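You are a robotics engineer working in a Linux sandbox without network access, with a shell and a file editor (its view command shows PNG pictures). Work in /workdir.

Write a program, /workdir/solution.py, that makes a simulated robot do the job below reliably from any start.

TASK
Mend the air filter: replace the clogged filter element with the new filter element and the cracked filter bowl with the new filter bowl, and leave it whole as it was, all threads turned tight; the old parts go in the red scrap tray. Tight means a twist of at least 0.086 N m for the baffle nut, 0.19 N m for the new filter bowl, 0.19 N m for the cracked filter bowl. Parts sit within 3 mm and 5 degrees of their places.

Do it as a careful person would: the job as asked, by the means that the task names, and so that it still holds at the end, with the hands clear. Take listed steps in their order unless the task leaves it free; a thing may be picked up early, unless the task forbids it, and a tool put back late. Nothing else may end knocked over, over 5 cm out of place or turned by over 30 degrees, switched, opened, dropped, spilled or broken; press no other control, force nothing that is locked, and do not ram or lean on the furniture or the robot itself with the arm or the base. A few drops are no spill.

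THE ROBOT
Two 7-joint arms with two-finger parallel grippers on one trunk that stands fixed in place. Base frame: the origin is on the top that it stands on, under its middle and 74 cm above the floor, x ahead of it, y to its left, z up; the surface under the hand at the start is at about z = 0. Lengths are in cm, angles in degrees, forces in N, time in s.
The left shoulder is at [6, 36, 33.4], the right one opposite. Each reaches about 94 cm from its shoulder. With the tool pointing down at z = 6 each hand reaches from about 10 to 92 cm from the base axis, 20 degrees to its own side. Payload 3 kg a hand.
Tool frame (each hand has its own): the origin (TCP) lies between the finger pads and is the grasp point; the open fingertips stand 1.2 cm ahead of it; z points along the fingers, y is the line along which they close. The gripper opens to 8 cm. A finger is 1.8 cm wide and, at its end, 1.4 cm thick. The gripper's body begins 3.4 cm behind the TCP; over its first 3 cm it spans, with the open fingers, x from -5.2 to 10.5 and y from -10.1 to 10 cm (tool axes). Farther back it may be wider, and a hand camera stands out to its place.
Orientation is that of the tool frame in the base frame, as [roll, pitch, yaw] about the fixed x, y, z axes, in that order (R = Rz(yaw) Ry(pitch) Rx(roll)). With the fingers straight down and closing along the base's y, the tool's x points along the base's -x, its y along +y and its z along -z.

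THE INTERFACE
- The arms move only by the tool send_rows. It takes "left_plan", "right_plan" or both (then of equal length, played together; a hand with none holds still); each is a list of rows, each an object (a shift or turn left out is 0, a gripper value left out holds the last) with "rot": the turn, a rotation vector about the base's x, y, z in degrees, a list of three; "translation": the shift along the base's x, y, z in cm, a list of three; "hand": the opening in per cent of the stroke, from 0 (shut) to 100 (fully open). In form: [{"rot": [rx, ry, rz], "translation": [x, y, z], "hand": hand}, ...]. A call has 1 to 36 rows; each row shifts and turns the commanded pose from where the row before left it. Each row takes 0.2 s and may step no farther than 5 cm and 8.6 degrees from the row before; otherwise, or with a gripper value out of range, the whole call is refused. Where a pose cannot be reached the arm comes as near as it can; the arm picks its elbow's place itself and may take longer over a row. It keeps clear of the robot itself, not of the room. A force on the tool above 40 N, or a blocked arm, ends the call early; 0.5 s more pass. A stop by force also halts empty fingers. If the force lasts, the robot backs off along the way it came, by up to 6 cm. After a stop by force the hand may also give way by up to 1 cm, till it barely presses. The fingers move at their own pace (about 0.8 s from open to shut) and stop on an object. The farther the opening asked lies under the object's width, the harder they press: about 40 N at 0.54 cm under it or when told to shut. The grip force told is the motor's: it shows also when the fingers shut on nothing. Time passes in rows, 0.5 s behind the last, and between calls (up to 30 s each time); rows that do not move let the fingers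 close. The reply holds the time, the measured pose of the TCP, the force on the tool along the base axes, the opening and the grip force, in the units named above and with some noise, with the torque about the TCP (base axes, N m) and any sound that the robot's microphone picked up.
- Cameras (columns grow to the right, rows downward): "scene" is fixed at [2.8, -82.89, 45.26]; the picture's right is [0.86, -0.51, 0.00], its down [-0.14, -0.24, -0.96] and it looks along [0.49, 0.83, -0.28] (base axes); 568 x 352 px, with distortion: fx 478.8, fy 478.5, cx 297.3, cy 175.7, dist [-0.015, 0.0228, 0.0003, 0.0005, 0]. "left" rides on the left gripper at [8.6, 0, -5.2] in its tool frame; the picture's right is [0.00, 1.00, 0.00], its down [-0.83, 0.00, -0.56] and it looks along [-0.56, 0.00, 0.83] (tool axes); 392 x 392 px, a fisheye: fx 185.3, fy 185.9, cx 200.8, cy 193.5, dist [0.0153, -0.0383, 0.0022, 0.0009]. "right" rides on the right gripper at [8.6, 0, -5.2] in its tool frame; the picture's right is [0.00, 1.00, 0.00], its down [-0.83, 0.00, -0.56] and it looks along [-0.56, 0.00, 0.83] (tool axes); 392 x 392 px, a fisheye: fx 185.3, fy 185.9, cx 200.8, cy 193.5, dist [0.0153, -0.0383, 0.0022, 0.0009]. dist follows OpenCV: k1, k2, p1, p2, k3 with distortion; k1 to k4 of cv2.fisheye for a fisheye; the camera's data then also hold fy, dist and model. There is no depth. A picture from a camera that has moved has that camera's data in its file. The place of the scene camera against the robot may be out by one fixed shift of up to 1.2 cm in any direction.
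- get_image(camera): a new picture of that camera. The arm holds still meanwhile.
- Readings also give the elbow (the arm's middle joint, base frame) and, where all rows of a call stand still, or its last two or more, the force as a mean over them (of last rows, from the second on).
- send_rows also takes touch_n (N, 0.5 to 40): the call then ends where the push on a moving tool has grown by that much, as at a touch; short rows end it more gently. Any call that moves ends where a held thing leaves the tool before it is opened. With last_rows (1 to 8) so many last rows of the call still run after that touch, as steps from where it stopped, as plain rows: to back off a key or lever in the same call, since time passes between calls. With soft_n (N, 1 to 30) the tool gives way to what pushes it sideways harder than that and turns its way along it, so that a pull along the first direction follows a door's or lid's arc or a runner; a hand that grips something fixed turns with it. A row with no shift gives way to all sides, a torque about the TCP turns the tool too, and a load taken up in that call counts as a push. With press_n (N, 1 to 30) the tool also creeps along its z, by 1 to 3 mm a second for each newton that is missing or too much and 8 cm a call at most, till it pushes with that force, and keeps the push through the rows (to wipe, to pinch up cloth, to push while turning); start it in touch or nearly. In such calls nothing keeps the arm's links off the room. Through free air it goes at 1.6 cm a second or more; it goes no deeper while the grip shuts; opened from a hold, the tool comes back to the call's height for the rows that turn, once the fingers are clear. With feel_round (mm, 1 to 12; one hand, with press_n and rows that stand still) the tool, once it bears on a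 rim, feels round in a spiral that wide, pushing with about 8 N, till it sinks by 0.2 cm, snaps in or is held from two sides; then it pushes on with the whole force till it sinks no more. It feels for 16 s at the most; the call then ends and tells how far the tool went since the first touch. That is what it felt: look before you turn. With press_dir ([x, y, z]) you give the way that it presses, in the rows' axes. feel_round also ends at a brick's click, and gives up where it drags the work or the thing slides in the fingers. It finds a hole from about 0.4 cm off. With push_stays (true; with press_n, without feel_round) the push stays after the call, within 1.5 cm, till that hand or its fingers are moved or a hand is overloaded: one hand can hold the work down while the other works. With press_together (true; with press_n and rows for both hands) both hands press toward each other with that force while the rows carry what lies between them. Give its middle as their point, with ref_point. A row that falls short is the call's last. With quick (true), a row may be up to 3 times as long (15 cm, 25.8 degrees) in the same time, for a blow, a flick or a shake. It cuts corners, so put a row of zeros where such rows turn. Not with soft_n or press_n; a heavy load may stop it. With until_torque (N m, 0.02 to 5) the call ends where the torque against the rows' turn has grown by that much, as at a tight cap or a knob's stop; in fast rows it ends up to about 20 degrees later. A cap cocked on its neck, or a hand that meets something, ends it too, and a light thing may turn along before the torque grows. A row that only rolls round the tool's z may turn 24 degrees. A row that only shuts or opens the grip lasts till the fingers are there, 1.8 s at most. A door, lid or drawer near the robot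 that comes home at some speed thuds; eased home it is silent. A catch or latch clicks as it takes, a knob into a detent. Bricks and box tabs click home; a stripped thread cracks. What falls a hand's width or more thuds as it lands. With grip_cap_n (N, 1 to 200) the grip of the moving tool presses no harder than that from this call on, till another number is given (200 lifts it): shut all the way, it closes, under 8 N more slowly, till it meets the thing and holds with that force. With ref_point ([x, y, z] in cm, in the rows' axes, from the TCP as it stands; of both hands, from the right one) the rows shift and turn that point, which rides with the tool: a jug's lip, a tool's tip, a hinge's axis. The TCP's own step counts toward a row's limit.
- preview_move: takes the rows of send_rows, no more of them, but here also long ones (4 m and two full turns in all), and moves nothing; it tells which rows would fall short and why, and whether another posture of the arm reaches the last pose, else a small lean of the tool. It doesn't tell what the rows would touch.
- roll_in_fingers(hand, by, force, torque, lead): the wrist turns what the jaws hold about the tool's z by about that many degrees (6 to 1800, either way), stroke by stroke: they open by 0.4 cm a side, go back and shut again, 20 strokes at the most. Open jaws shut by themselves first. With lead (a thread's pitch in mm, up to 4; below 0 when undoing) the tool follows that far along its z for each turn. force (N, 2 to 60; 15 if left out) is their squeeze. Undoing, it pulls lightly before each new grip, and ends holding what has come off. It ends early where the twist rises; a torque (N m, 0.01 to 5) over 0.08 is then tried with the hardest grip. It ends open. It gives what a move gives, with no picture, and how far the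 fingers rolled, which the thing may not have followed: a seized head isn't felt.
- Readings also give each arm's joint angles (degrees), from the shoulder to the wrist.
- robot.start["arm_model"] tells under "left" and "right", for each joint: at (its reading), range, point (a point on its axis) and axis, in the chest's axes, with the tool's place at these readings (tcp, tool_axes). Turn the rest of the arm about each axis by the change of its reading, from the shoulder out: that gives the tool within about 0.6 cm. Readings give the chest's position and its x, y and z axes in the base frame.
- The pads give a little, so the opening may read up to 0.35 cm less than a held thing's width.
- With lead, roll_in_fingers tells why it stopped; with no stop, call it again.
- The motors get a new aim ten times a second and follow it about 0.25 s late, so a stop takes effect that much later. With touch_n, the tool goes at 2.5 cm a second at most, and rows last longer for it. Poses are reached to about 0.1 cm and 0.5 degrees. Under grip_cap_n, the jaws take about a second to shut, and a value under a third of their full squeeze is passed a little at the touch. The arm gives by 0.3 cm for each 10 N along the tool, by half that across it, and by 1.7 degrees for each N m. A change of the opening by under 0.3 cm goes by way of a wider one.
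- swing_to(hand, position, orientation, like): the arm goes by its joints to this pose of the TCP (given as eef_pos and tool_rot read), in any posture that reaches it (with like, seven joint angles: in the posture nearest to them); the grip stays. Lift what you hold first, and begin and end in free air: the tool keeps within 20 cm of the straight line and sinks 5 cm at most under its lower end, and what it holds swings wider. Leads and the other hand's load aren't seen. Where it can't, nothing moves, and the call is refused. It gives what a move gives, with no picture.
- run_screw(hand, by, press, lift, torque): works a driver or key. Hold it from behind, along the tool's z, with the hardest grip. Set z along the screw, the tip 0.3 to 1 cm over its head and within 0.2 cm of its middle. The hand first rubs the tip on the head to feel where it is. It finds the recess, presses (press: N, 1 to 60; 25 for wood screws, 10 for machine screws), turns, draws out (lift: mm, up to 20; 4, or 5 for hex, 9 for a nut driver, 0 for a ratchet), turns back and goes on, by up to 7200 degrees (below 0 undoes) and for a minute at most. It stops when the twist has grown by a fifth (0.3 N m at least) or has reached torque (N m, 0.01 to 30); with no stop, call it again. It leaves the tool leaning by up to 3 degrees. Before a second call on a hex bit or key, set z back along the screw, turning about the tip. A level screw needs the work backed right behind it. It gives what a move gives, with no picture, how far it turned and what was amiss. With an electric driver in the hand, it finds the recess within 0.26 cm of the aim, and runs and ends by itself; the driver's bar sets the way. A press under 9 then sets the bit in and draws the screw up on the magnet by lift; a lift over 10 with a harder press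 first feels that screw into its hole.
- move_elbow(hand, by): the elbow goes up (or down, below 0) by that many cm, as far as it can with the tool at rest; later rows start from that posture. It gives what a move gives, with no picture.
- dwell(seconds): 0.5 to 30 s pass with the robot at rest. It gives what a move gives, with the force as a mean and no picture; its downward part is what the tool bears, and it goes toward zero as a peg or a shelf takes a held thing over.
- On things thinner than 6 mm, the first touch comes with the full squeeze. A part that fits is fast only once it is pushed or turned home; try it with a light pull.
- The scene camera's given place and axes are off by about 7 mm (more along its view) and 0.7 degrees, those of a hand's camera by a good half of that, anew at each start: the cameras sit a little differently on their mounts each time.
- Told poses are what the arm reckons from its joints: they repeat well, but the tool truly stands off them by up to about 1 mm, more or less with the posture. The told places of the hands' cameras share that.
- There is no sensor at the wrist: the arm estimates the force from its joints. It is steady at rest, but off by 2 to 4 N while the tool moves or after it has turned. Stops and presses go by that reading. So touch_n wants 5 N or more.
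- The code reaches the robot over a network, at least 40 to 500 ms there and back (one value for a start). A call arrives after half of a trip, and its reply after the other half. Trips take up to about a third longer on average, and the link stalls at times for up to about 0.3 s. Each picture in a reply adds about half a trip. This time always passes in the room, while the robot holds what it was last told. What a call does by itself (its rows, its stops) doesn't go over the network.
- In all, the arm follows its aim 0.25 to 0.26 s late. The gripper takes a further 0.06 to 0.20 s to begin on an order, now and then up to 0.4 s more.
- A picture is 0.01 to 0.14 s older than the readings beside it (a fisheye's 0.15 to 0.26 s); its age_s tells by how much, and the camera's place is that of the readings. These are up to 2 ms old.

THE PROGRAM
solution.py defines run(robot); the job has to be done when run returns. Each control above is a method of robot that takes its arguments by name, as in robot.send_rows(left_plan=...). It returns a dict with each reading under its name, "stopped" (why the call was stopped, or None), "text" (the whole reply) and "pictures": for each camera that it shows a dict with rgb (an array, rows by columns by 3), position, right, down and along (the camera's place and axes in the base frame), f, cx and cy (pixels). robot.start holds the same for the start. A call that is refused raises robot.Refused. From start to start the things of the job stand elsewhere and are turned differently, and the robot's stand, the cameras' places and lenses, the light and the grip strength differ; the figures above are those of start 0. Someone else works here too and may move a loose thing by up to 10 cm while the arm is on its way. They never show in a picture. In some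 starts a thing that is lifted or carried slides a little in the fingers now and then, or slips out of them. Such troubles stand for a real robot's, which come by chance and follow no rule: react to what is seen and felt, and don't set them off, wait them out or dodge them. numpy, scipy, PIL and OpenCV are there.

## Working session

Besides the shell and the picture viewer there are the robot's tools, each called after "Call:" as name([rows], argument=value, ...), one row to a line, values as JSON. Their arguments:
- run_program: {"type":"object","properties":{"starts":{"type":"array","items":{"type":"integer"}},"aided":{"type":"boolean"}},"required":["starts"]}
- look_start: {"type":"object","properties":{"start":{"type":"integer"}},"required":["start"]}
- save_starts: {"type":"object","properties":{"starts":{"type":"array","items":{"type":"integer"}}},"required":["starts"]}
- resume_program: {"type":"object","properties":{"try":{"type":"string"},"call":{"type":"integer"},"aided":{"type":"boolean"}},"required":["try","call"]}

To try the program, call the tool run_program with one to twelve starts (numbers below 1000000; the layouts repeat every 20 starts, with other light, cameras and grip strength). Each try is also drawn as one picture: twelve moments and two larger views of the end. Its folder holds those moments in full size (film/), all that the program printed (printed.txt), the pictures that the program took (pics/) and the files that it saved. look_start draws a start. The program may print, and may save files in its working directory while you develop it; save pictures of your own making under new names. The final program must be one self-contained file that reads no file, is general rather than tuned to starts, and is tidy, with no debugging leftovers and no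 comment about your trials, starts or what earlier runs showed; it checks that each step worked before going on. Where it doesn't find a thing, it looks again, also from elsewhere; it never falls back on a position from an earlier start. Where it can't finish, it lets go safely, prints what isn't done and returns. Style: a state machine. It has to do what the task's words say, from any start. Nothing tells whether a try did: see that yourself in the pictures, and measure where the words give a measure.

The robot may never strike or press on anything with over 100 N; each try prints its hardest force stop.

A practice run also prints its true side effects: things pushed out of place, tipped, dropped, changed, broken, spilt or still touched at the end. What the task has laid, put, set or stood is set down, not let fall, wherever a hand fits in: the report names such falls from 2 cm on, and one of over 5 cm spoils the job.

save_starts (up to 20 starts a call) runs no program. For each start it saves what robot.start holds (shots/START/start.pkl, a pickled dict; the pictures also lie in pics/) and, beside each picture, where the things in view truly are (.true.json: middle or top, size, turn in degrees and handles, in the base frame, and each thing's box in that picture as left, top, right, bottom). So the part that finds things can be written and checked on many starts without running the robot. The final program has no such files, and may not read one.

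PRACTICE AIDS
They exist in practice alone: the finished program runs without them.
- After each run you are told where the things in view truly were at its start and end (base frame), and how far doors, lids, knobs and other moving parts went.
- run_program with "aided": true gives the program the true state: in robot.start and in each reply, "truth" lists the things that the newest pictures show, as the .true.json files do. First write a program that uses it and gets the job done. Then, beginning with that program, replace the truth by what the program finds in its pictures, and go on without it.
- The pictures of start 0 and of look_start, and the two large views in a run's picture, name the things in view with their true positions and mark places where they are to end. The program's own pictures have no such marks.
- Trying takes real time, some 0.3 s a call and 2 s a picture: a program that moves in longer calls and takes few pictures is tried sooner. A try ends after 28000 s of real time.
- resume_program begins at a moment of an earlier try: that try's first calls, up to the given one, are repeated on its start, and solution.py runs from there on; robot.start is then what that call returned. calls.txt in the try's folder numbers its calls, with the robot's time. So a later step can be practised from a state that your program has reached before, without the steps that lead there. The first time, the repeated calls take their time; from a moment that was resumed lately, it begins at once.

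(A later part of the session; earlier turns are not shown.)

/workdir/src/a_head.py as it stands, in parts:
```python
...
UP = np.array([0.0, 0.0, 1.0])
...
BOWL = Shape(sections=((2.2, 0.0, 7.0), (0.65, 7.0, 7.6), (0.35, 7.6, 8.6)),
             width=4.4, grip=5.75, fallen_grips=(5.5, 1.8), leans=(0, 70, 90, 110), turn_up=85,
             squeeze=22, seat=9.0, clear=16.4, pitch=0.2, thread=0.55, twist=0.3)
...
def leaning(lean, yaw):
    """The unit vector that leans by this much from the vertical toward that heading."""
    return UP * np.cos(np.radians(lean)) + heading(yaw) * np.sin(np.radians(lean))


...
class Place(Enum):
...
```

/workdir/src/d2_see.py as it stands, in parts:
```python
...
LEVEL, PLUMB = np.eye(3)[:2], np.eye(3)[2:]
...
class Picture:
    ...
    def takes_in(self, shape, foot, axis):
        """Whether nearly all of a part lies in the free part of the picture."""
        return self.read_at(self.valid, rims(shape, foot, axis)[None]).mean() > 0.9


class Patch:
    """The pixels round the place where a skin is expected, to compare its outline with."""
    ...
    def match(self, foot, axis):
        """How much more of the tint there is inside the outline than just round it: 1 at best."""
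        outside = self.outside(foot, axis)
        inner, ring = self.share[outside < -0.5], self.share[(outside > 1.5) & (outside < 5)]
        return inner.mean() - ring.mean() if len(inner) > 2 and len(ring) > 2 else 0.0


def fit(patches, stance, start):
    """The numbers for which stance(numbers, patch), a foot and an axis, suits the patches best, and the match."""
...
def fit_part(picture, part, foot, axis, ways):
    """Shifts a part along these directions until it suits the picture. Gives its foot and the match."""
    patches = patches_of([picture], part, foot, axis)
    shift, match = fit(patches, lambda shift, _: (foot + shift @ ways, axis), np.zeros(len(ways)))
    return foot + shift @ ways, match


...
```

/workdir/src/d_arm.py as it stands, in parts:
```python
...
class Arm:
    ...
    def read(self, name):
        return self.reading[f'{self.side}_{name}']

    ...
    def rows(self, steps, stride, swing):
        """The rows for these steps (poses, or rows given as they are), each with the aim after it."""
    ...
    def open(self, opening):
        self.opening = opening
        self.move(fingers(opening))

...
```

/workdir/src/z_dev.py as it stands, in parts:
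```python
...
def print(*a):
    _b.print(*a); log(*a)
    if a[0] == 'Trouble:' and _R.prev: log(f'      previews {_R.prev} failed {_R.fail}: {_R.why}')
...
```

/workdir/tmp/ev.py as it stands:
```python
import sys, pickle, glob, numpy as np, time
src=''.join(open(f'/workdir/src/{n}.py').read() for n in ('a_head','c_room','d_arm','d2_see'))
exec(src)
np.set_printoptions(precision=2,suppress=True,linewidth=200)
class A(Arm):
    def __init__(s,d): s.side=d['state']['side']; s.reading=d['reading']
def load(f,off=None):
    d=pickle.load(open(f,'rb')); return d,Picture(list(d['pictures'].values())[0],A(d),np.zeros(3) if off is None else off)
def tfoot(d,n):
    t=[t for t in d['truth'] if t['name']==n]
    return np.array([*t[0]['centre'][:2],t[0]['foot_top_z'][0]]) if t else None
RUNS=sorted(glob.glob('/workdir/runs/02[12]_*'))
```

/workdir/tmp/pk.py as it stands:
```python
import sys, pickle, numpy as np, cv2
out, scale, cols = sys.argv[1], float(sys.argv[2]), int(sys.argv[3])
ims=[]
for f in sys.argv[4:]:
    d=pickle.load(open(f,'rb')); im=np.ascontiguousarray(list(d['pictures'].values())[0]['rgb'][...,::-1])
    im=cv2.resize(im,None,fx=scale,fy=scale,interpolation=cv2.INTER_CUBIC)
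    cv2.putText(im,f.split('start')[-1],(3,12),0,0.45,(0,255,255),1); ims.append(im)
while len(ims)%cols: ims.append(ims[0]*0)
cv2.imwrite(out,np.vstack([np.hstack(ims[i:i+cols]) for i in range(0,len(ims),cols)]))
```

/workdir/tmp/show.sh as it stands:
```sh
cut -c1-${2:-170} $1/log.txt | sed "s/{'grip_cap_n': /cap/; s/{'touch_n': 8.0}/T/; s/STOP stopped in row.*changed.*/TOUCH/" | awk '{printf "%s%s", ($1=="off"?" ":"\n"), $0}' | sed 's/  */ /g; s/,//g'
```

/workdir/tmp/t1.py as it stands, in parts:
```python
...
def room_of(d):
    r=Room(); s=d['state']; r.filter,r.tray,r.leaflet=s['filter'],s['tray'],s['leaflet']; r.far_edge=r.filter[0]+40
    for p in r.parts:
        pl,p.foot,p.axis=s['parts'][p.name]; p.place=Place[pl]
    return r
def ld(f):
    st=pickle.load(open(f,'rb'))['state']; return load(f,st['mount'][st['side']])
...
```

Call:
run_program(starts=[197,199,182,214,201,202,203,205,206,207,209,210], aided=true)

```text
start 197: the program ran to its end; ended at 601 s after 258 calls; force stops 0; side effects: none; picture: runs/028_start197/film.png
truly, at the start (base frame, cm): new filter element middle [34.1, 19.0, 1.6], turned 99.0 degrees; new filter bowl middle [28.0, -6.7, 4.3], turned 22.0 degrees; cracked filter bowl middle [27.0, 11.0, 13.3], turned -90.0 degrees; red scrap tray top [27.0, -20.0, 0.4], turned -90.0 degrees; leaflet middle [50.8, 18.7, 13.3], turned -92.0 degrees; red scrap tray middle [27.0, -20.0, 1.3], turned -90.0 degrees
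truly, at the end (base frame, cm): new filter element middle [27.0, 11.0, 12.0], turned 53.0 degrees; baffle nut middle [27.0, 11.0, 14.4], turned 0.0 degrees; new filter bowl middle [27.0, 11.0, 13.3], turned 118.0 degrees; clogged filter element middle [27.0, -18.2, 2.0], turned -120.0 degrees; cracked filter bowl middle [29.6, -22.2, 4.7], turned -73.0 degrees; red scrap tray top [27.0, -20.0, 0.4], turned -90.0 degrees; leaflet middle [50.8, 18.7, 13.3], turned -92.0 degrees; red scrap tray middle [27.0, -20.0, 1.3], turned -90.0 degrees
^cb ^bn ^ce(-15) moved ^cb(-15) ^ne h-0.05 ^bn h-0.04 ^nb #DROP new filter bowl 0 8
 188  427.0 r n8 [27.02, 11.0, 23.13] yaw -180 tilt -0 F [-0.3, -0.2, -0.3] Tz -0.08 w 0.1 0.1   {'heard': 'thud'}
Trouble: the new filter bowl has left the fingers
search found lean90 [32.7 -5.3] (true 90 [32.8, -5.4, 2.2]) #OFF p029 new filter bowl [-4.46 -1.02  2.5 ]
^nb(25) #SLID p031 new filter bowl [ 0.27  1.07 -0.15] 6
search found lean0 [ 44.7 -21.9] (true 0 [44.7, -21.9, 4.3]) ^nb h-0.03 The filter is mended.

start 199: the program ran to its end; ended at 600 s after 229 calls; force stops 0; side effects: none; picture: runs/028_start199/film.png
truly, at the start (base frame, cm): new filter element middle [8.7, 20.1, 1.6], turned 64.0 degrees; new filter bowl middle [34.1, 1.2, 4.3], turned 35.0 degrees; cracked filter bowl middle [22.0, 16.0, 13.3], turned -90.0 degrees; red scrap tray top [16.8, -1.8, 0.4], turned -109.0 degrees; leaflet middle [49.5, 19.7, 13.3], turned -92.0 degrees
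truly, at the end (base frame, cm): new filter element middle [22.0, 16.0, 12.0], turned 64.0 degrees; baffle nut middle [22.0, 16.0, 14.4], turned -31.0 degrees; new filter bowl middle [22.0, 16.0, 13.3], turned 68.0 degrees; clogged filter element middle [17.6, -2.6, 2.0], turned -30.0 degrees; cracked filter bowl middle [19.4, 0.5, 4.7], turned -44.0 degrees; red scrap tray top [16.8, -1.8, 0.4], turned -109.0 degrees; red scrap tray middle [16.8, -1.8, 1.3], turned -109.0 degrees; leaflet middle [49.5, 19.7, 13.3], turned -92.0 degrees
^cb ^bn ^ce ^cb moved ^ne h-0.03 moved ^bn h-0.06 ^nb #DROP new filter bowl 4 21
 187  470.3 r n21 [21.92, 16.03, 23.19] yaw -180 tilt 0 F [-0.3, -2.6, 1.3] Tz -0.19 w 0.0 0.0   {'heard': 'thud'}
Trouble: the new filter bowl has left the fingers
search found lean0 [32.6  3.1] (true 0 [32.6, 3.1, 4.3]) ^nb h-0.01 The filter is mended.

start 182: the program ran to its end; ended at 694 s after 267 calls; force stops 0; side effects: none; picture: runs/028_start182/film.png
truly, at the start (base frame, cm): new filter element middle [26.3, 0.2, 1.6], turned 36.0 degrees; new filter bowl middle [17.1, -0.6, 4.3], turned -5.0 degrees; cracked filter bowl middle [32.0, 11.0, 13.3], turned -90.0 degrees; red scrap tray top [32.0, -20.0, 0.4], turned -90.0 degrees; leaflet middle [53.6, 13.9, 13.3], turned -75.0 degrees; red scrap tray middle [32.0, -20.0, 1.3], turned -90.0 degrees
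truly, at the end (base frame, cm): new filter element middle [32.0, 11.0, 12.0], turned 82.0 degrees; baffle nut middle [32.0, 11.0, 14.4], turned 0.0 degrees; new filter bowl middle [32.0, 11.0, 13.3], turned -64.0 degrees; clogged filter element middle [32.8, -17.2, 2.0], turned -90.0 degrees; cracked filter bowl middle [34.8, -21.7, 4.7], turned 1.0 degrees; red scrap tray top [32.0, -20.0, 0.4], turned -90.0 degrees; leaflet middle [53.6, 13.9, 13.3], turned -75.0 degrees; red scrap tray middle [32.0, -20.0, 1.3], turned -90.0 degrees
^cb ^bn ^ce ^cb ^ne #DROP new filter element 1 8
 119  290.0 r n8 [32.01, 11.08, 19.03] yaw 90 tilt -0 F [0.5, 1.1, -2.2] Tz -0.06 w 0.0 0.1   {'heard': 'thud'}
Trouble: the new filter element has left the fingers
search found lean0 [25.8 -0.2] (true 0 [25.9, -0.3, 1.6]) ^ne(-15) ^ne h-0.07 ^bn h0.02 ^nb  222  553.2 r n2 [17.13, -0.49, 12.75] yaw 60 tilt 0 F [0.5, 1.9, 3.0] Tz 0.26 w 0.48 0.1  STOP stopped in row 2 (right hand): the held thing left the tool; the commanded pose is now the measured one 
Trouble: the new filter bowl has left the fingers
search found lean0 [17.9 -0.7] (true 0 [17.8, -0.8, 4.3]) ^nb h0.02 The filter is mended.

start 214: the program ran to its end; ended at 836 s after 532 calls; force stops 0; side effects: none; picture: runs/028_start214/film.png
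truly, at the start (base frame, cm): new filter element middle [1.5, 10.1, 1.6], turned 51.0 degrees; new filter bowl middle [18.1, -2.0, 4.3], turned 71.0 degrees; cracked filter bowl middle [17.0, 11.0, 13.3], turned -90.0 degrees; red scrap tray top [17.0, -20.0, 0.4], turned -90.0 degrees; leaflet middle [45.0, 14.6, 13.3], turned -79.0 degrees
truly, at the end (base frame, cm): new filter element middle [17.0, 11.0, 12.0], turned 82.0 degrees; baffle nut middle [17.0, 11.0, 14.4], turned -8.0 degrees; new filter bowl middle [17.0, 11.0, 13.3], turned 27.0 degrees; clogged filter element middle [16.8, -16.0, 2.0], turned -90.0 degrees; cracked filter bowl middle [15.1, -22.4, 4.7], turned -15.0 degrees; red scrap tray top [17.0, -20.0, 0.4], turned -90.0 degrees; leaflet middle [45.0, 14.6, 13.3], turned -79.0 degrees; red scrap tray middle [17.0, -20.0, 1.3], turned -90.0 degrees
^cb ^bn ^ce(-30) ^cbL #SLID p015 cracked filter bowl [-0.25  0.04 -0.11] 0
^ne(-15) #DROP new filter element 3 15
 156  334.8 r n15 [34.02, -17.97, 6.42] yaw 90 tilt -15 F [-2.1, -2.2, -4.6] Tz 0.15 w 0.0 14.9   {'heard': 'thud'}
Trouble: the new filter element has left the fingers
search found lean90 [ 7.5 14.6] (true 90 [7.5, 14.5, 1.3]) Trouble: the new filter element is out of reach
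#OFF p024 new filter element [-1.65  0.01  1.8 ]
#OFF p025 new filter element [-1.6  -0.05  1.8 ]
^ne #SLID p027 new filter element [-0.31  0.3  -0.04] 90
search found lean90 [ 34.7 -18. ] (true 90 [34.4, -18.0, 1.3]) #OFF p031 new filter element [ 1.22 -1.12  1.7 ]
^ne(-45) #SLID p033 new filter element [-0.13  0.05  0.14] 21
search found lean0 [ 36.2 -19.2] (true 0 [36.0, -19.3, 1.6]) ^ne h-0.11 ^bn h-0.01 ^nb h0.01 The filter is mended.

start 201: the program ran to its end; ended at 650 s after 255 calls; force stops 0; side effects: none; picture: runs/028_start201/film.png
truly, at the start (base frame, cm): new filter element middle [27.2, 5.0, 1.6], turned 61.0 degrees; new filter bowl middle [36.5, 12.4, 4.3], turned -98.0 degrees; cracked filter bowl middle [27.0, 21.0, 13.3], turned -90.0 degrees; red scrap tray top [27.0, -10.0, 0.4], turned -90.0 degrees; leaflet middle [54.0, 30.8, 13.3], turned -80.0 degrees
truly, at the end (base frame, cm): new filter element middle [27.0, 21.0, 12.0], turned 176.0 degrees; baffle nut middle [27.0, 21.0, 14.4], turned -13.0 degrees; new filter bowl middle [27.0, 21.0, 13.3], turned 160.0 degrees; clogged filter element middle [26.5, -7.9, 2.0], turned -90.0 degrees; cracked filter bowl middle [29.6, -11.8, 4.7], turned 0.0 degrees; red scrap tray top [27.0, -10.0, 0.4], turned -90.0 degrees; red scrap tray middle [27.0, -10.0, 1.3], turned -90.0 degrees
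^cb ^bn ^ce ^cb ^ne #DROP new filter element 0 14
 124  287.3 r n14 [27.02, 20.97, 19.13] yaw 90 tilt -0 F [1.0, -0.6, -1.7] Tz -0.07 w 0.0 26.4   {'heard': 'thud'}
Trouble: the new filter element has left the fingers
search found lean90 [27.2 10.7] (true 90 [27.1, 10.8, 1.3]) #OFF p022 new filter element [-0.2  -1.61  1.8 ]
^ne(25) #SLID p024 new filter element [ 0.07 -0.18  0.07] 160
search found lean0 [44.7 -5.2] (true 180 [44.7, -5.2, 1.6]) ^ne h-0.07 ^bn h0.02 ^nb h0.08 The filter is mended.

start 202: the program ran to its end; ended at 609 s after 233 calls; force stops 0; side effects: none; picture: runs/028_start202/film.png
truly, at the start (base frame, cm): new filter element middle [26.3, 0.2, 1.6], turned 36.0 degrees; new filter bowl middle [17.1, -0.6, 4.3], turned -5.0 degrees; cracked filter bowl middle [32.0, 11.0, 13.3], turned -90.0 degrees; red scrap tray top [32.0, -20.0, 0.4], turned -90.0 degrees; leaflet middle [53.6, 13.9, 13.3], turned -75.0 degrees
truly, at the end (base frame, cm): new filter element middle [32.0, 11.0, 12.0], turned 76.0 degrees; baffle nut middle [32.0, 11.0, 14.4], turned -179.0 degrees; new filter bowl middle [32.0, 11.0, 13.3], turned -21.0 degrees; clogged filter element middle [31.9, -17.8, 2.0], turned -90.0 degrees; cracked filter bowl middle [34.8, -22.0, 4.7], turned 1.0 degrees; red scrap tray top [32.0, -20.0, 0.4], turned -90.0 degrees; leaflet middle [53.6, 13.9, 13.3], turned -75.0 degrees; red scrap tray middle [32.0, -20.0, 1.3], turned -90.0 degrees
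^cb ^bn ^ce ^cb moved ^ne h0.02 ^bn h-0.01 ^nb #DROP new filter bowl 6 19
 190  478.0 r n19 [31.97, 11.02, 23.16] yaw -180 tilt 0 F [-0.2, 0.1, 1.3] Tz 0.01 w 0.0 29.6   {'heard': 'thud'}
Trouble: the new filter bowl has left the fingers
search found lean0 [20.8  2.3] (true 0 [20.8, 2.3, 4.3]) ^nb h-0.03 The filter is mended.

start 203: the program ran to its end; ended at 914 s after 440 calls; force stops 0; side effects: none; picture: runs/028_start203/film.png
truly, at the start (base frame, cm): new filter bowl middle [37.6, 7.8, 4.3], turned 154.0 degrees; cracked filter bowl middle [27.0, 11.0, 13.3], turned -90.0 degrees; red scrap tray top [38.6, -12.3, 0.4], turned 100.0 degrees; leaflet middle [57.2, 22.7, 13.3], turned -86.0 degrees; red scrap tray middle [38.6, -12.3, 1.3], turned 100.0 degrees
truly, at the end (base frame, cm): new filter element middle [27.0, 11.0, 12.0], turned -126.0 degrees; baffle nut middle [27.0, 11.0, 14.4], turned 119.0 degrees; new filter bowl middle [22.4, -3.9, 2.2], turned -174.0 degrees; clogged filter element middle [38.4, -10.7, 2.0], turned -90.0 degrees; cracked filter bowl middle [41.7, -15.2, 4.7], turned 14.0 degrees; red scrap tray top [38.6, -12.3, 0.4], turned 100.0 degrees; red scrap tray middle [38.6, -12.3, 1.3], turned 100.0 degrees
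^cb ^bn #SLID p008 baffle nut [0.14 0.03 0.31] 0
^ce ^cb  104  231.4 r n6 [45.98, -31.51, 12.75] yaw 90 tilt 0 F [-0.7, -1.4, -0.1] Tz 0.05 w 0.96 0.0  STOP stopped in row 2 (right hand): the held thing left the tool; the commanded pose is now the measured one 
Trouble: the cracked filter bowl has left the fingers
search found lean0 [ 45.2 -32.1] (true 0 [45.1, -32.1, 4.3]) ^cb ^ne h-0.16 ^bn h-0.09 ^nb #DROP new filter bowl 3 11
 214  451.0 r n11 [26.86, 11.0, 23.2] yaw -180 tilt -0 F [0.2, 0.0, 1.5] Tz -0.09 w 1.41 0.0   {'heard': 'thud'}
Trouble: the new filter bowl has left the fingers
search found lean90 [22.3 -2.8] (true 90 [22.4, -3.9, 2.2]) moved Trouble: the new filter bowl is not where it was
search found lean90 [22.3 -2.9] (true 90 [22.4, -3.9, 2.2]) moved Trouble: the new filter bowl is not where it was
search found lean90 [22.3 -2.8] (true 90 [22.4, -3.9, 2.2]) moved Trouble: the new filter bowl is not where it was
search found lean90 [22.3 -2.9] (true 90 [22.4, -3.9, 2.2]) moved Trouble: the new filter bowl is not where it was
search found lean90 [22.3 -2.9] (true 90 [22.4, -3.9, 2.2]) moved #OFF p054 new filter bowl [ 0.11 -4.73  2.7 ]
#OFF p055 new filter bowl [ 0.04 -4.53  2.7 ]
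#OFF p057 new filter bowl [ 0.02 -4.54  2.7 ]
#OFF p058 new filter bowl [ 0.07 -4.51  2.7 ]
#OFF p060 new filter bowl [ 0.05 -4.48  2.7 ]
#OFF p061 new filter bowl [ 0.07 -4.5   2.7 ]
#OFF p063 new filter bowl [ 0.08 -4.5   2.7 ]
#OFF p064 new filter bowl [ 0.09 -4.53  2.7 ]
#OFF p066 new filter bowl [ 0.01 -4.56  2.7 ]
#OFF p067 new filter bowl [ 0.05 -4.57  2.7 ]
#OFF p069 new filter bowl [ 0.06 -4.53  2.7 ]
Trouble: the new filter bowl does not stay where it is
#OFF p070 new filter bowl [ 0.06 -4.53  2.7 ]
#OFF p071 new filter bowl [-0.02 -4.43  2.7 ]
#OFF p073 new filter bowl [ 0.1  -4.55  2.7 ]
#OFF p074 new filter bowl [ 0.08 -4.49  2.7 ]
#OFF p076 new filter bowl [-0.   -4.37  2.7 ]
#OFF p077 new filter bowl [ 0.08 -4.56  2.7 ]
#OFF p079 new filter bowl [ 0.06 -4.5   2.7 ]
#OFF p080 new filter bowl [ 0.13 -4.55  2.7 ]
#OFF p082 new filter bowl [ 0.06 -4.56  2.7 ]
#OFF p083 new filter bowl [ 0.07 -4.53  2.7 ]
#OFF p085 new filter bowl [ 0.06 -4.51  2.7 ]
#OFF p086 new filter bowl [ 0.06 -4.56  2.7 ]
#OFF p088 new filter bowl [ 0.04 -4.51  2.7 ]
Trouble: the new filter bowl does not stay where it is
give_up Not done: start thread (new filter bowl)
Not done: tighten (new filter bowl)
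Not done: inspect (new filter bowl)

start 205: the program ran to its end; ended at 784 s after 330 calls; force stops 0; side effects: none; picture: runs/028_start205/film.png
truly, at the start (base frame, cm): new filter element middle [47.5, -17.5, 1.6], turned -129.0 degrees; new filter bowl middle [9.8, -2.9, 4.3], turned 68.0 degrees; cracked filter bowl middle [32.0, 6.0, 13.3], turned -90.0 degrees; red scrap tray top [32.0, -25.0, 0.4], turned -90.0 degrees; leaflet middle [50.3, 13.9, 13.3], turned -102.0 degrees; red scrap tray middle [32.0, -25.0, 1.3], turned -90.0 degrees
truly, at the end (base frame, cm): new filter element middle [32.0, 6.0, 12.0], turned -121.0 degrees; baffle nut middle [32.0, 6.0, 14.4], turned -3.0 degrees; new filter bowl middle [32.0, 6.0, 13.3], turned -36.0 degrees; clogged filter element middle [35.6, -22.6, 2.0], turned -180.0 degrees; cracked filter bowl middle [30.7, -26.8, 4.7], turned 36.0 degrees; red scrap tray top [32.0, -25.0, 0.4], turned -90.0 degrees; leaflet middle [50.3, 13.9, 13.3], turned -102.0 degrees; red scrap tray middle [32.0, -25.0, 1.3], turned -90.0 degrees
^cb   36   87.3 r n2 [32.0, 5.94, 22.11] yaw -180 tilt 0 F [0.1, -1.4, 1.2] Tz -0.13 w 1.41 0.1  STOP stopped in row 2 (right hand): the held thing left the tool; the commanded pose is now the measured one 
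Trouble: the cracked filter bowl has left the fingers
search h0.59 ^cb ^bn ^ce ^cb(-15) moved ^ne h0.02 ^bn h0.07 ^nb #DROP new filter bowl 1 9
 233  575.2 r n9 [32.0, 6.01, 23.2] yaw 180 tilt 0 F [-0.7, -0.6, 3.4] Tz -0.12 w 2.18 0.0   {'heard': 'thud'}
Trouble: the new filter bowl has left the fingers
search found lean90 [10.4  1.1] (true 90 [10.3, 0.9, 2.2]) #OFF p043 new filter bowl [-0.64 -4.1   2.6 ]
^nb(-45) #SLID p045 new filter bowl [ 0.72 -1.55  0.87] 2
search found lean0 [ 52.4 -20.4] (true 0 [52.5, -20.5, 4.3]) ^nb h0.00 The filter is mended.

start 206: the program ran to its end; ended at 528 s after 224 calls; force stops 0; side effects: none; picture: runs/028_start206/film.png
truly, at the start (base frame, cm): new filter element middle [27.7, 1.2, 1.6], turned 23.0 degrees; new filter bowl middle [40.8, 0.5, 4.3], turned 75.0 degrees; cracked filter bowl middle [32.0, 16.0, 13.3], turned -90.0 degrees; red scrap tray top [32.0, -15.0, 0.4], turned -90.0 degrees; leaflet middle [65.3, 11.6, 13.3], turned -85.0 degrees; red scrap tray middle [32.0, -15.0, 1.3], turned -90.0 degrees
truly, at the end (base frame, cm): new filter element middle [32.0, 16.0, 12.0], turned 79.0 degrees; baffle nut middle [32.0, 16.0, 14.4], turned 179.0 degrees; new filter bowl middle [32.0, 16.0, 13.3], turned -103.0 degrees; clogged filter element middle [32.2, -12.5, 2.0], turned -90.0 degrees; cracked filter bowl middle [34.7, -18.5, 4.7], turned 2.0 degrees; red scrap tray top [32.0, -15.0, 0.4], turned -90.0 degrees; red scrap tray middle [32.0, -15.0, 1.3], turned -90.0 degrees
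^cb ^bn ^ce ^cb ^ne #DROP new filter element 0 8
Trouble: the new filter element has left the fingers
search found lean0 [32.9 -4. ] (true 180 [32.8, -4.2, 1.6]) ^ne h0.04 ^bn h0.09 ^nb h0.05 The filter is mended.

start 207: the program ran to its end; ended at 548 s after 223 calls; force stops 0; side effects: none; picture: runs/028_start207/film.png
truly, at the start (base frame, cm): new filter element middle [23.9, 24.4, 1.6], turned 175.0 degrees; new filter bowl middle [30.6, 3.4, 4.3], turned -52.0 degrees; cracked filter bowl middle [32.0, 16.0, 13.3], turned -90.0 degrees; red scrap tray top [32.0, -15.0, 0.4], turned -90.0 degrees; leaflet middle [63.3, 7.6, 13.3], turned -91.0 degrees
truly, at the end (base frame, cm): new filter element middle [32.0, 16.0, 12.0], turned 174.0 degrees; baffle nut middle [32.0, 16.0, 14.4], turned -22.0 degrees; new filter bowl middle [32.0, 16.0, 13.3], turned -116.0 degrees; clogged filter element middle [31.4, -12.5, 2.0], turned -90.0 degrees; cracked filter bowl middle [34.4, -18.5, 4.7], turned 1.0 degrees; red scrap tray top [32.0, -15.0, 0.4], turned -90.0 degrees; red scrap tray middle [32.0, -15.0, 1.3], turned -90.0 degrees
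^cb ^bn ^ce ^cb ^ne h0.00 ^bn h0.02 ^nb #DROP new filter bowl 5 15
 181  428.2 r n15 [32.12, 16.0, 23.09] yaw -180 tilt 0 F [3.4, -2.3, -3.7] Tz 0.2 w 0.0 0.1   {'heard': 'thud'}
Trouble: the new filter bowl has left the fingers
search found lean0 [30.6  6.6] (true 0 [30.8, 6.7, 4.3]) ^nb h0.07 The filter is mended.

start 209: the program ran to its end; ended at 542 s after 221 calls; force stops 0; side effects: none; picture: runs/028_start209/film.png
truly, at the start (base frame, cm): new filter element middle [11.6, 11.7, 1.6], turned -61.0 degrees; new filter bowl middle [34.8, 8.8, 4.3], turned -110.0 degrees; cracked filter bowl middle [22.0, 16.0, 13.3], turned -90.0 degrees; red scrap tray top [30.3, -9.7, 0.4], turned -16.0 degrees; leaflet middle [52.4, 13.7, 13.3], turned -87.0 degrees
truly, at the end (base frame, cm): new filter element middle [22.0, 16.0, 12.0], turned 14.0 degrees; baffle nut middle [22.0, 16.0, 14.4], turned -179.0 degrees; new filter bowl middle [22.0, 16.0, 13.3], turned 118.0 degrees; clogged filter element middle [29.8, -11.8, 2.0], turned -90.0 degrees; cracked filter bowl middle [34.5, -8.6, 4.7], turned 1.0 degrees; red scrap tray top [30.3, -9.7, 0.4], turned -16.0 degrees; red scrap tray middle [30.3, -9.7, 1.3], turned -16.0 degrees; leaflet middle [52.4, 13.7, 13.3], turned -87.0 degrees
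^cb ^bn ^ce ^cb ^ne h-0.24 ^bn h0.00 ^nb #DROP new filter bowl 1 9
 179  425.4 r n9 [21.99, 16.0, 23.16] yaw 180 tilt 0 F [1.0, 0.0, -1.4] Tz 0.02 w 1.19 0.1   {'heard': 'thud'}
Trouble: the new filter bowl has left the fingers
search found lean0 [34.9  8.8] (true 0 [34.9, 8.9, 4.3]) ^nb h-0.01 The filter is mended.

start 210: the program ran to its end; ended at 714 s after 281 calls; force stops 0; side effects: none; picture: runs/028_start210/film.png
truly, at the start (base frame, cm): new filter element middle [29.4, 17.2, 1.6], turned -103.0 degrees; new filter bowl middle [50.8, -11.1, 4.3], turned -3.0 degrees; cracked filter bowl middle [32.0, 6.0, 13.3], turned -90.0 degrees; red scrap tray top [27.6, -17.8, 0.4], turned -104.0 degrees; leaflet middle [50.6, 17.5, 13.3], turned -93.0 degrees; red scrap tray middle [27.6, -17.8, 1.3], turned -104.0 degrees
truly, at the end (base frame, cm): new filter element middle [32.0, 6.0, 12.0], turned 23.0 degrees; baffle nut middle [32.0, 6.0, 14.4], turned -6.0 degrees; new filter bowl middle [32.0, 6.0, 13.3], turned -170.0 degrees; clogged filter element middle [31.1, -14.1, 2.0], turned -105.0 degrees; cracked filter bowl middle [28.4, -19.8, 4.7], turned -59.0 degrees; red scrap tray top [27.6, -17.8, 0.4], turned -104.0 degrees; red scrap tray middle [27.6, -17.8, 1.3], turned -104.0 degrees; leaflet middle [50.6, 17.5, 13.3], turned -93.0 degrees
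^cb ^bn ^ce ^cb(-15) ^ne  125  289.2 r n3 [29.35, 17.09, 11.5] yaw -45 tilt 0 F [0.9, 0.6, -2.0] Tz 0.09 w 0.0 10.1  STOP stopped in row 3 (right hand): the held thing left the tool; the commanded pose is now the measured one 
Trouble: the new filter element has left the fingers
search found lean0 [27.9 15.9] (true 0 [28.0, 15.8, 1.6]) ^ne h0.03 ^bn h-0.02 ^nb #DROP new filter bowl 7 17
 207  506.9 r n17 [31.98, 6.05, 23.15] yaw -180 tilt 0 F [1.5, -1.5, -1.9] Tz 0.09 w 0.0 23.6   {'heard': 'thud'}
Trouble: the new filter bowl has left the fingers
search found lean90 [ 49.2 -25.3] (true 90 [49.1, -25.3, 2.2]) #OFF p037 new filter bowl [ 1.4  -4.03  2.7 ]
^nb(-45) #SLID p039 new filter bowl [-0.69 -0.2   0.75] 5
search found lean0 [ 48.2 -17.3] (true 0 [48.2, -17.4, 4.3]) ^nb h-0.02 The filter is mended.
```

```bash
cd /workdir; grep -n "PIC\|find_lost\|-> " runs/028_start203/log.txt | sed -n '/p03[0-9]/,$p' | cut -c1-150 | head -40; python3 tmp/pk.py tmp/a.png 1.1 3 runs/028_start203/p0{31,32,33,34,54,56}.pkl
```

```text
234: 216 PIC p030 look  [22.4, -3.9, 2.2] tilt 90 z [-0.5, 5.0]
235:      -> look False  
237: 217 PIC p031 search  [22.4, -3.9, 2.2] tilt 90 z [-0.5, 5.0]
238:      -> find_lost 1 lean90 [22.5 -4.1] [-0.12  0.99  0.  ]
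241: 221 PIC p032 close_views  [22.4, -3.9, 2.2] tilt 90 z [-0.5, 5.0]
243: 224 PIC p033 close_views  [22.4, -3.9, 2.2] tilt 90 z [-0.5, 5.0]
244:      -> find_lost 2 lean90 [22.3 -2.8] [-0.11  0.99  0.  ]
253: 234 PIC p034 look  [22.4, -3.9, 2.2] tilt 90 z [-0.5, 5.0]
254:      -> look True  
258: 236 PIC p035 look  [22.4, -3.9, 2.2] tilt 90 z [-0.5, 5.0]
259:      -> look False  
266: 243 PIC p036 search  [22.4, -3.9, 2.2] tilt 90 z [-0.5, 5.0]
267:      -> find_lost 1 lean90 [22.6 -4.1] [-0.1   0.99  0.  ]
270: 247 PIC p037 close_views  [22.4, -3.9, 2.2] tilt 90 z [-0.5, 5.0]
272: 250 PIC p038 close_views  [22.4, -3.9, 2.2] tilt 90 z [-0.5, 5.0]
273:      -> find_lost 2 lean90 [22.3 -2.9] [-0.11  0.99  0.  ]
282: 260 PIC p039 look  [22.4, -3.9, 2.2] tilt 90 z [-0.5, 5.0]
283:      -> look True  
287: 262 PIC p040 look  [22.4, -3.9, 2.2] tilt 90 z [-0.5, 5.0]
288:      -> look False  
295: 269 PIC p041 search  [22.4, -3.9, 2.2] tilt 90 z [-0.5, 5.0]
296:      -> find_lost 1 lean90 [22.5 -4. ] [-0.1   0.99  0.  ]
299: 273 PIC p042 close_views  [22.4, -3.9, 2.2] tilt 90 z [-0.5, 5.0]
301: 276 PIC p043 close_views  [22.4, -3.9, 2.2] tilt 90 z [-0.5, 5.0]
302:      -> find_lost 2 lean90 [22.3 -2.8] [-0.11  0.99  0.  ]
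311: 286 PIC p044 look  [22.4, -3.9, 2.2] tilt 90 z [-0.5, 5.0]
312:      -> look True  
316: 288 PIC p045 look  [22.4, -3.9, 2.2] tilt 90 z [-0.5, 5.0]
317:      -> look False  
324: 295 PIC p046 search  [22.4, -3.9, 2.2] tilt 90 z [-0.5, 5.0]
325:      -> find_lost 1 lean90 [22.6 -4. ] [-0.1   0.99  0.  ]
328: 299 PIC p047 close_views  [22.4, -3.9, 2.2] tilt 90 z [-0.5, 5.0]
330: 302 PIC p048 close_views  [22.4, -3.9, 2.2] tilt 90 z [-0.5, 5.0]
331:      -> find_lost 2 lean90 [22.3 -2.9] [-0.1   0.99  0.  ]
340: 312 PIC p049 look  [22.4, -3.9, 2.2] tilt 90 z [-0.5, 5.0]
341:      -> look True  
345: 314 PIC p050 look  [22.4, -3.9, 2.2] tilt 90 z [-0.5, 5.0]
346:      -> look False  
353: 321 PIC p051 search  [22.4, -3.9, 2.2] tilt 90 z [-0.5, 5.0]
354:      -> find_lost 1 lean90 [22.5 -4.1] [-0.1   0.99  0.  ]
```

View /workdir/tmp/a.png

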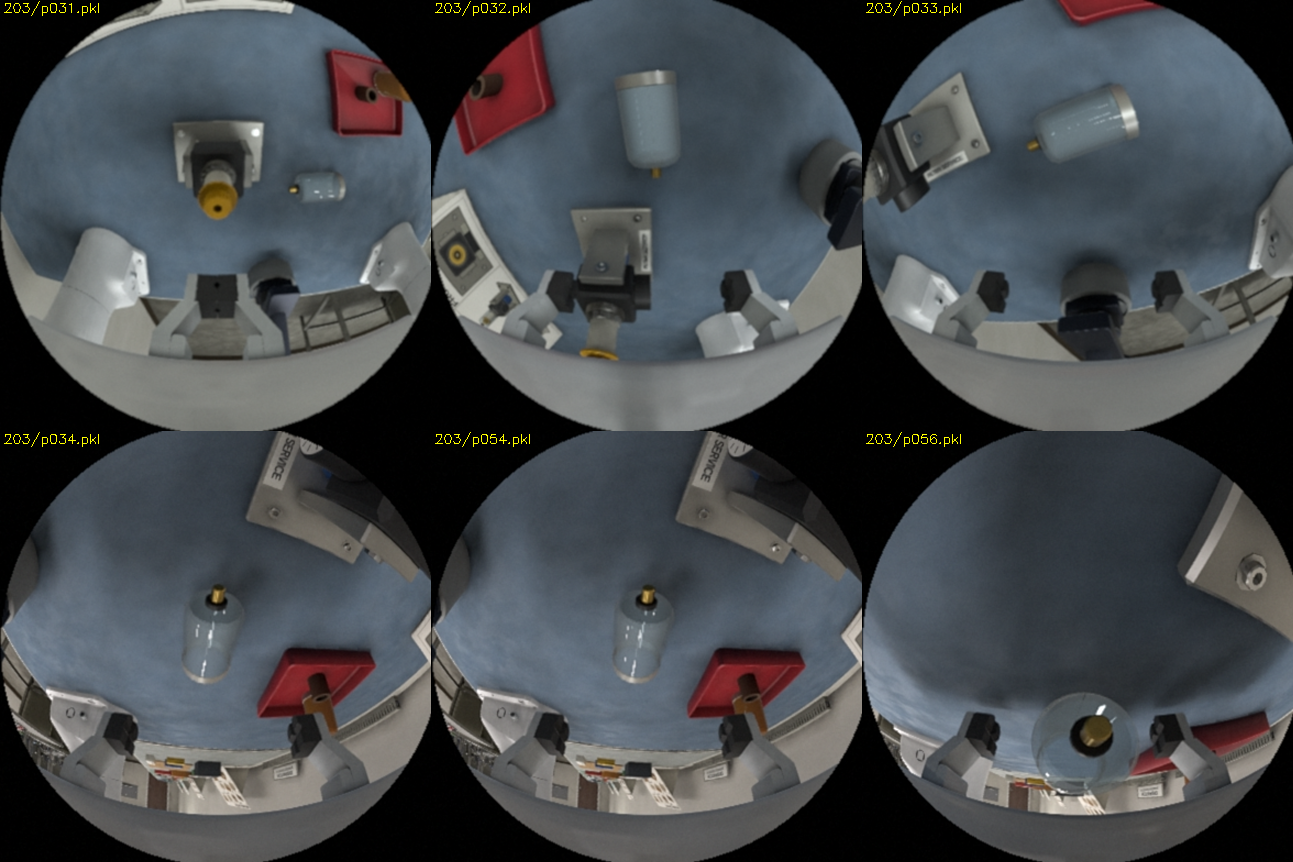

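```bash
cd /workdir; cat > tmp/t2.py <<'EOF'
exec(open('/workdir/tmp/t1.py').read().split("if __name__")[0])
yaw={'026_start197':83,'026_start199':80,'028_start203':96.5}
for run in ('026_start197','026_start199','028_start197','028_start203','028_start205','028_start210'):
    last=None; rows=[]
    for f in sorted(glob.glob(f'runs/{run}/p*.pkl')):
        d=pickle.load(open(f,'rb')); T=[t for t in d['truth'] or [] if t['name']=='new filter bowl']
        if not T or abs(T[0]['tilt']-90)>3 or d['state']['load']: continue
        key=tuple(np.round(d['reading']['right_eef_pos'],0))
        if key in rows: continue
        rows.append(key)
        d,p=ld(f); r=room_of(d); b=r.new_bowl
        if run not in yaw:
            if b.place==Place.UNKNOWN or b.upright: 
                for g in sorted(glob.glob(f'runs/{run}/p*.pkl')):
                    s=pickle.load(open(g,'rb'))['state']['parts']['new filter bowl']
                    if s[0]=='TABLE' and s[2][2]<.5: yaw[run]=np.degrees(np.arctan2(s[2][1],s[2][0]))
        ax=leaning(90,yaw[run]); foot=np.array(T[0]['centre'])-ax*4.3
        if not p.takes_in(BOWL,foot,ax) and 'between' not in d['tag']: continue
        tw=p.place-foot-ax*8.6; ang=np.degrees(np.arccos(tw@ax/np.linalg.norm(tw)))
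        out=[]
        for sk in b.skins:
            pa=Patch(p,sk,foot,ax); n,m=fit([pa],lambda s,_:(foot+s@LEVEL,ax),np.zeros(2)); s=n@LEVEL
            out.append('%.2f->%.2f (%.1f %.1f)'%(pa.match(foot,ax),m,s@ax,s@np.cross(UP,ax)))
        ft,m=fit_part(p,b,foot,ax,LEVEL)
        print(run[2:3],run[-3:],f[-8:-4],d['tag'][:7],'ang %.0f dist %.0f'%(ang,np.linalg.norm(tw)),*out,'| %.2f (%.1f %.1f)'%(m,(ft-foot)@ax,(ft-foot)@np.cross(UP,ax)))
EOF
python3 tmp/t2.py
```

```text
6 197 p024 look ne ang 71 dist 28 0.97->0.99 (-0.1 0.1) 0.82->0.83 (-0.1 0.1) | 0.91 (-0.1 0.1)
6 197 p026 close_v ang 113 dist 18 0.53->0.68 (0.6 -0.1) 0.76->0.84 (0.2 -0.0) | 0.84 (0.2 -0.0)
6 197 p027 close_v ang 106 dist 17 0.79->0.87 (0.1 -0.1) 0.86->0.86 (-0.0 -0.0) | 0.86 (-0.0 -0.1)
6 197 p028 look ne ang 128 dist 18 0.07->0.10 (0.1 -0.0) 0.77->0.80 (0.2 -0.0) | 0.80 (0.2 -0.0)
6 197 p029 look ne ang 126 dist 20 0.18->0.26 (0.1 -0.1) 0.77->0.80 (0.1 -0.1) | 0.80 (0.1 -0.1)
6 197 p031 search  ang 95 dist 41 0.68->0.86 (-0.3 -0.3) 0.76->0.87 (-0.4 -0.3) | 0.87 (-0.3 -0.3)
6 197 p032 close_v ang 113 dist 18 0.54->0.65 (0.6 -0.1) 0.73->0.79 (0.1 -0.1) | 0.79 (0.1 -0.1)
6 197 p033 close_v ang 107 dist 17 0.67->0.79 (0.1 -0.2) 0.79->0.87 (-0.1 -0.1) | 0.82 (-0.1 -0.1)
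6 197 p034 look ne ang 128 dist 19 0.07->0.09 (0.1 -0.1) 0.75->0.79 (0.1 -0.1) | 0.79 (0.1 -0.1)
6 199 p025 look ne ang 85 dist 26 0.85->0.94 (-0.0 0.1) 0.78->0.82 (0.0 0.2) | 0.86 (0.0 0.2)
6 199 p027 close_v ang 127 dist 20 0.13->0.14 (1.2 0.0) 0.79->0.80 (0.1 0.0) | 0.80 (0.1 0.0)
6 199 p028 close_v ang 107 dist 16 0.74->0.83 (0.0 0.1) 0.67->0.79 (0.1 0.2) | 0.80 (0.1 0.2)
6 199 p029 search  ang 110 dist 43 0.43->0.49 (0.1 0.0) 0.89->0.89 (-0.0 0.0) | 0.89 (-0.0 0.0)
6 199 p030 search  ang 88 dist 38 0.81->0.87 (-0.2 -0.1) 0.88->0.89 (-0.1 -0.1) | 0.86 (-0.1 -0.1)
6 199 p031 close_v ang 128 dist 20 0.13->0.14 (1.2 0.0) 0.79->0.80 (0.1 0.0) | 0.80 (0.1 0.0)
6 199 p033 search  ang 102 dist 37 0.70->0.87 (0.0 0.2) 0.80->0.84 (-0.0 0.2) | 0.85 (-0.0 0.2)
6 199 p034 close_v ang 127 dist 20 0.14->0.15 (0.0 -0.0) 0.80->0.81 (0.2 -0.0) | 0.81 (0.2 -0.0)
6 199 p036 search  ang 132 dist 49 0.00->0.00 (4.2 7.3) 0.88->0.89 (0.1 0.2) | 0.89 (0.1 0.2)
6 199 p037 search  ang 113 dist 42 0.34->0.33 (0.3 0.1) 0.75->0.75 (0.1 0.1) | 0.75 (0.1 0.1)
6 199 p038 search  ang 89 dist 37 0.55->0.55 (0.0 -0.1) 0.84->0.85 (0.1 -0.0) | 0.73 (0.1 -0.0)
6 199 p041 search  ang 102 dist 39 0.68->0.72 (-0.0 -0.1) 0.83->0.85 (-0.2 -0.2) | 0.76 (-0.2 -0.1)
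6 199 p044 search  ang 118 dist 44 0.08->0.14 (0.7 0.2) 0.81->0.86 (0.1 0.3) | 0.86 (0.1 0.3)
8 197 p025 look ne ang 86 dist 30 0.35->0.49 (-0.1 0.2) 0.64->0.74 (0.0 0.3) | 0.59 (0.0 0.3)
8 197 p027 close_v ang 113 dist 18 0.52->0.64 (0.5 0.1) 0.71->0.84 (0.1 0.2) | 0.84 (0.1 0.2)
8 197 p028 close_v ang 104 dist 17 0.79->0.81 (0.0 0.1) 0.80->0.85 (-0.1 0.1) | 0.82 (-0.1 0.1)
8 197 p029 look ne ang 59 dist 12 0.57->0.98 (-0.3 0.1) 0.56->0.58 (-0.2 0.1) | 0.78 (-0.3 0.1)
8 197 p030 is_betw ang 23 dist 7 0.83->0.95 (-0.1 -0.1) 0.36->0.37 (0.1 0.0) | 0.62 (-0.0 -0.0)
8 203 p030 look ne ang 74 dist 31 0.86->0.99 (-0.2 -0.1) 0.69->0.74 (-0.2 -0.1) | 0.86 (-0.2 -0.1)
8 203 p032 close_v ang 114 dist 18 0.57->0.61 (0.5 -0.1) 0.80->0.83 (0.1 -0.0) | 0.83 (0.1 -0.0)
8 203 p033 close_v ang 110 dist 18 0.74->0.75 (0.2 -0.0) 0.83->0.83 (-0.0 0.0) | 0.83 (-0.0 0.0)
8 203 p034 look ne ang 58 dist 14 0.06->0.97 (-0.6 0.4) 0.26->0.45 (-0.3 0.4) | 0.63 (-0.5 0.4)
8 203 p036 search  ang 90 dist 43 0.57->0.76 (-0.1 -0.1) 0.86->0.88 (-0.1 -0.1) | 0.83 (-0.2 -0.1)
8 203 p042 close_v ang 114 dist 18 0.60->0.61 (0.4 -0.0) 0.83->0.84 (0.0 0.0) | 0.84 (0.0 0.0)
8 203 p043 close_v ang 109 dist 17 0.74->0.79 (0.2 -0.1) 0.82->0.82 (0.0 -0.0) | 0.82 (0.0 -0.0)
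8 205 p040 search  ang 96 dist 40 0.77->0.87 (-0.1 -0.1) 0.83->0.83 (-0.0 -0.1) | 0.83 (-0.0 -0.1)
8 205 p041 close_v ang 112 dist 18 0.55->0.72 (0.5 -0.0) 0.70->0.80 (0.3 -0.0) | 0.80 (0.3 -0.0)
8 205 p042 close_v ang 102 dist 17 0.85->0.88 (0.1 -0.0) 0.78->0.83 (0.1 -0.1) | 0.85 (0.1 -0.0)
8 205 p043 look ne ang 105 dist 20 0.78->0.83 (0.2 -0.0) 0.80->0.85 (0.1 -0.0) | 0.85 (0.1 -0.0)
8 205 p044 is_betw ang 118 dist 11 0.49->0.55 (0.0 -0.0) 0.79->0.85 (0.2 -0.0) | 0.85 (0.2 -0.0)
8 210 p034 search  ang 56 dist 53 0.64->0.73 (-0.3 -0.1) 0.75->0.78 (-0.4 -0.1) | 0.76 (-0.4 -0.1)
8 210 p035 close_v ang 113 dist 18 0.50->0.65 (0.5 -0.1) 0.63->0.77 (0.2 -0.1) | 0.77 (0.2 -0.1)
8 210 p036 close_v ang 104 dist 17 0.79->0.91 (-0.0 -0.1) 0.74->0.79 (-0.1 -0.1) | 0.84 (-0.1 -0.1)
8 210 p037 look ne ang 106 dist 20 0.83->0.84 (0.0 -0.1) 0.81->0.84 (0.0 -0.0) | 0.83 (0.0 -0.0)
8 210 p038 is_betw ang 119 dist 11 0.49->0.49 (-0.0 -0.0) 0.78->0.83 (0.1 -0.0) | 0.83 (0.1 -0.0)
```

```bash
cd /workdir; sed -n 136,235p runs/027_start214/calls.txt | awk '{t=$2-p; p=$2; printf "%s:%s(%.1f) ", $1, substr($4,1,4), t} END {print ""}'; ls runs/027_start214/pics | tr '\n' ' ' | sed 's/[0-9]*_[a-z]*.json//g' | cut -c1-900; echo; sh tmp/show.sh runs/028_start214 150 | sed -n '/== scrap cracked/,/== seat/p' | head -50
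```

```text
136:prev(293.9) 137:send(4.9) 138:send(4.7) 139:swin(5.9) 140:swin(2.5) 141:send(4.1) 142:prev(0.9) 143:prev(0.2) 144:send(4.9) 145:get_(0.2) 146:send(1.8) 147:send(3.7) 148:get_(0.2) 149:send(2.6) 150:send(1.3) 151:send(1.1) 152:prev(0.3) 153:send(2.3) 154:get_(0.2) 155:send(2.8) 156:send(2.5) 157:send(1.1) 158:send(1.1) 159:get_(0.3) 160:prev(1.7) 161:send(4.6) 162:send(4.6) 163:swin(2.5) 164:swin(2.4) 165:send(4.2) 166:prev(0.6) 167:prev(0.3) 168:prev(0.2) 169:prev(0.2) 170:prev(0.2) 171:prev(0.3) 172:prev(0.2) 173:prev(0.2) 174:prev(0.3) 175:prev(0.2) 176:prev(0.2) 177:prev(0.2) 178:prev(0.3) 179:prev(0.2) 180:prev(0.2) 181:prev(0.3) 182:send(7.3) 183:send(0.9) 184:get_(0.2) 185:prev(2.3) 186:prev(0.3) 187:send(1.8) 188:get_(0.2) 189:send(1.7) 190:send(4.6) 191:get_(0.2) 192:send(3.3) 193:send(1.3) 194:send(1.4) 195:prev(0.3) 196:send(3.8) 197:get_(0.2) 198:send(2.6) 199:send(2.8) 200:send(1.3) 201:send(1.3) 202:get_(0.3) 203:prev(1.1) 204:send(1.3) 205:get_(0.2) 206:send(1.8) 207:send(4.6) 208:get_(0.2) 209:send(3.1) 210:prev(0.2) 211:send(2.2) 212:send(3.1) 213:send(1.3) 214:send(1.7) 215:prev(0.2) 216:send(3.2) 217:send(1.0) 218:send(2.7) 219:send(2.9) 220:send(2.1) 221:send(1.9) 222:send(2.1) 223:send(2.2) 224:send(1.1) 225:send(1.3) 226:get_(0.2) 227:prev(0.4) 228:send(4.1) 229:get_(0.2) 230:send(1.7) 231:send(4.8) 232:get_(0.2) 233:send(2.7) 234:prev(0.2) 235:send(2.1) 
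 000_left.png  000_right.png  000_scene.png  007_right.png  011_right.png  015_right.png  019_right.png  021_right.png  037_right.png  058_right.png  059_right.png  063_right.png  066_right.png  070_right.png  073_right.png  077_right.png  080_right.png  084_right.png  087_right.png  091_right.png  103_right.png  109_right.png  145_right.png  150_right.png  161_right.png  167_right.png  179_left.png  182_left.png  188_left.png  194_left.png  220_right.png  225_right.png  228_right.png  234_right.png  240_right.png  243_right.png  246_right.png  266_right.png  269_right.png  272_right.png  308_right.png  312_right.png  315_right.png  343_right.png  347_right.png 

== scrap cracked filter bowl cpu 10
 97 244.4 r n21 [30.01 -0.01 39.96] yaw -0 tilt -0 F [0.5 -1.0 -0.6] Tz -0.28 w 3.78 0.0 
 98 248.9 r n19 [29.93 -42.15 75.0] yaw 0 tilt 0 F [0.2 0.4 -1.2] Tz -0.4 w 3.78 0.0 
 99 252.0 r n0 [29.98 -42.03 74.99] yaw -0 tilt -0 F [0.1 -2.0 -0.3] Tz -0.32 w 3.78 0.0 
 100 254.5 l n0 [29.98 42.03 75.02] yaw 0 tilt 0 F [3.5 -0.6 -0.7] Tz 0.07 w 8.0 0.0 
 101 258.7 l n17 [29.94 -0.05 39.97] yaw -0 tilt 0 F [1.1 0.5 -1.2] Tz 0.1 w 8.0 0.0 
 104 264.6 l n20 [36.11 -20.1 12.66] yaw -90 tilt -0 F [0.3 0.4 -3.9] Tz 0.4 w 6.99 0.1 
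 105 PIC p013 look [35.9 -20.1 4.3] tilt 0 z [0.0 8.6]
 -> look False [-0.45 0.21 0. ] 
 106 266.4 l n1 [35.44 -19.85 12.72] yaw -90 tilt 0 F [1.5 1.1 -2.2] Tz 0.35 w 6.99 0.0 
 107 270.0 l n14 [35.49 -19.89 5.78] yaw -90 tilt 0 F [-0.2 -1.5 0.1] Tz 0.07 w 6.99 0.1 T 
 108 PIC p014 is_between_fingers [35.9 -20.1 4.3] tilt 0 z [0.0 8.6]
 -> is_between_fingers True [-0.45 0.21 0. ] 
 109 272.9 l n2 [35.47 -19.9 5.79] yaw -90 tilt 0 F [-2.2 -1.8 0.0] Tz 0.0 w 4.41 21.2 cap22} 
 110 274.2 l n3 [35.43 -19.88 6.79] yaw -90 tilt 0 F [0.5 -1.5 1.1] Tz -0.11 w 4.41 20.8 
 111 275.3 l n2 [35.42 -19.86 12.72] yaw -90 tilt -0 F [-0.2 -1.5 -1.7] Tz -0.09 w 4.41 21.8 
 113 277.7 l n7 [15.12 -22.15 10.18] yaw -105 tilt 0 F [-0.1 -0.2 -2.0] Tz 0.1 w 4.41 21.5 
#SLID p015 cracked filter bowl [-0.25 0.04 -0.11] 0
 114 PIC p015 look [15.1 -22.4 8.8] tilt 0 z [4.4 13.1] INHAND [-0.25 0.04 -0.11]
 -> look False 
 115 280.7 l n6 [15.09 -22.18 7.38] yaw -105 tilt 0 F [1.9 -1.3 1.8] Tz -0.05 w 4.41 21.4 T 
 116 283.2 l n9 [15.13 -22.16 6.18] yaw -105 tilt 0 F [-1.0 -0.1 -1.3] Tz -0.04 w 4.41 21.5 T 
 117 284.3 l n1 [15.12 -22.15 6.08] yaw -105 tilt 0 F [-1.5 -0.5 -4.5] Tz -0.05 w 5.6 0.1 
 118 285.7 l n2 [15.1 -22.11 13.02] yaw -105 tilt 0 F [-0.9 1.9 -2.3] Tz -0.07 w 5.6 0.0 
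 119 PIC p016 look [15.1 -22.4 4.7] tilt 0 z [0.4 9.0]
 -> look False [-0.4 0.42 0. ] 
== scrap cracked filter bowl cpu 14
== seat new filter element cpu 14
```

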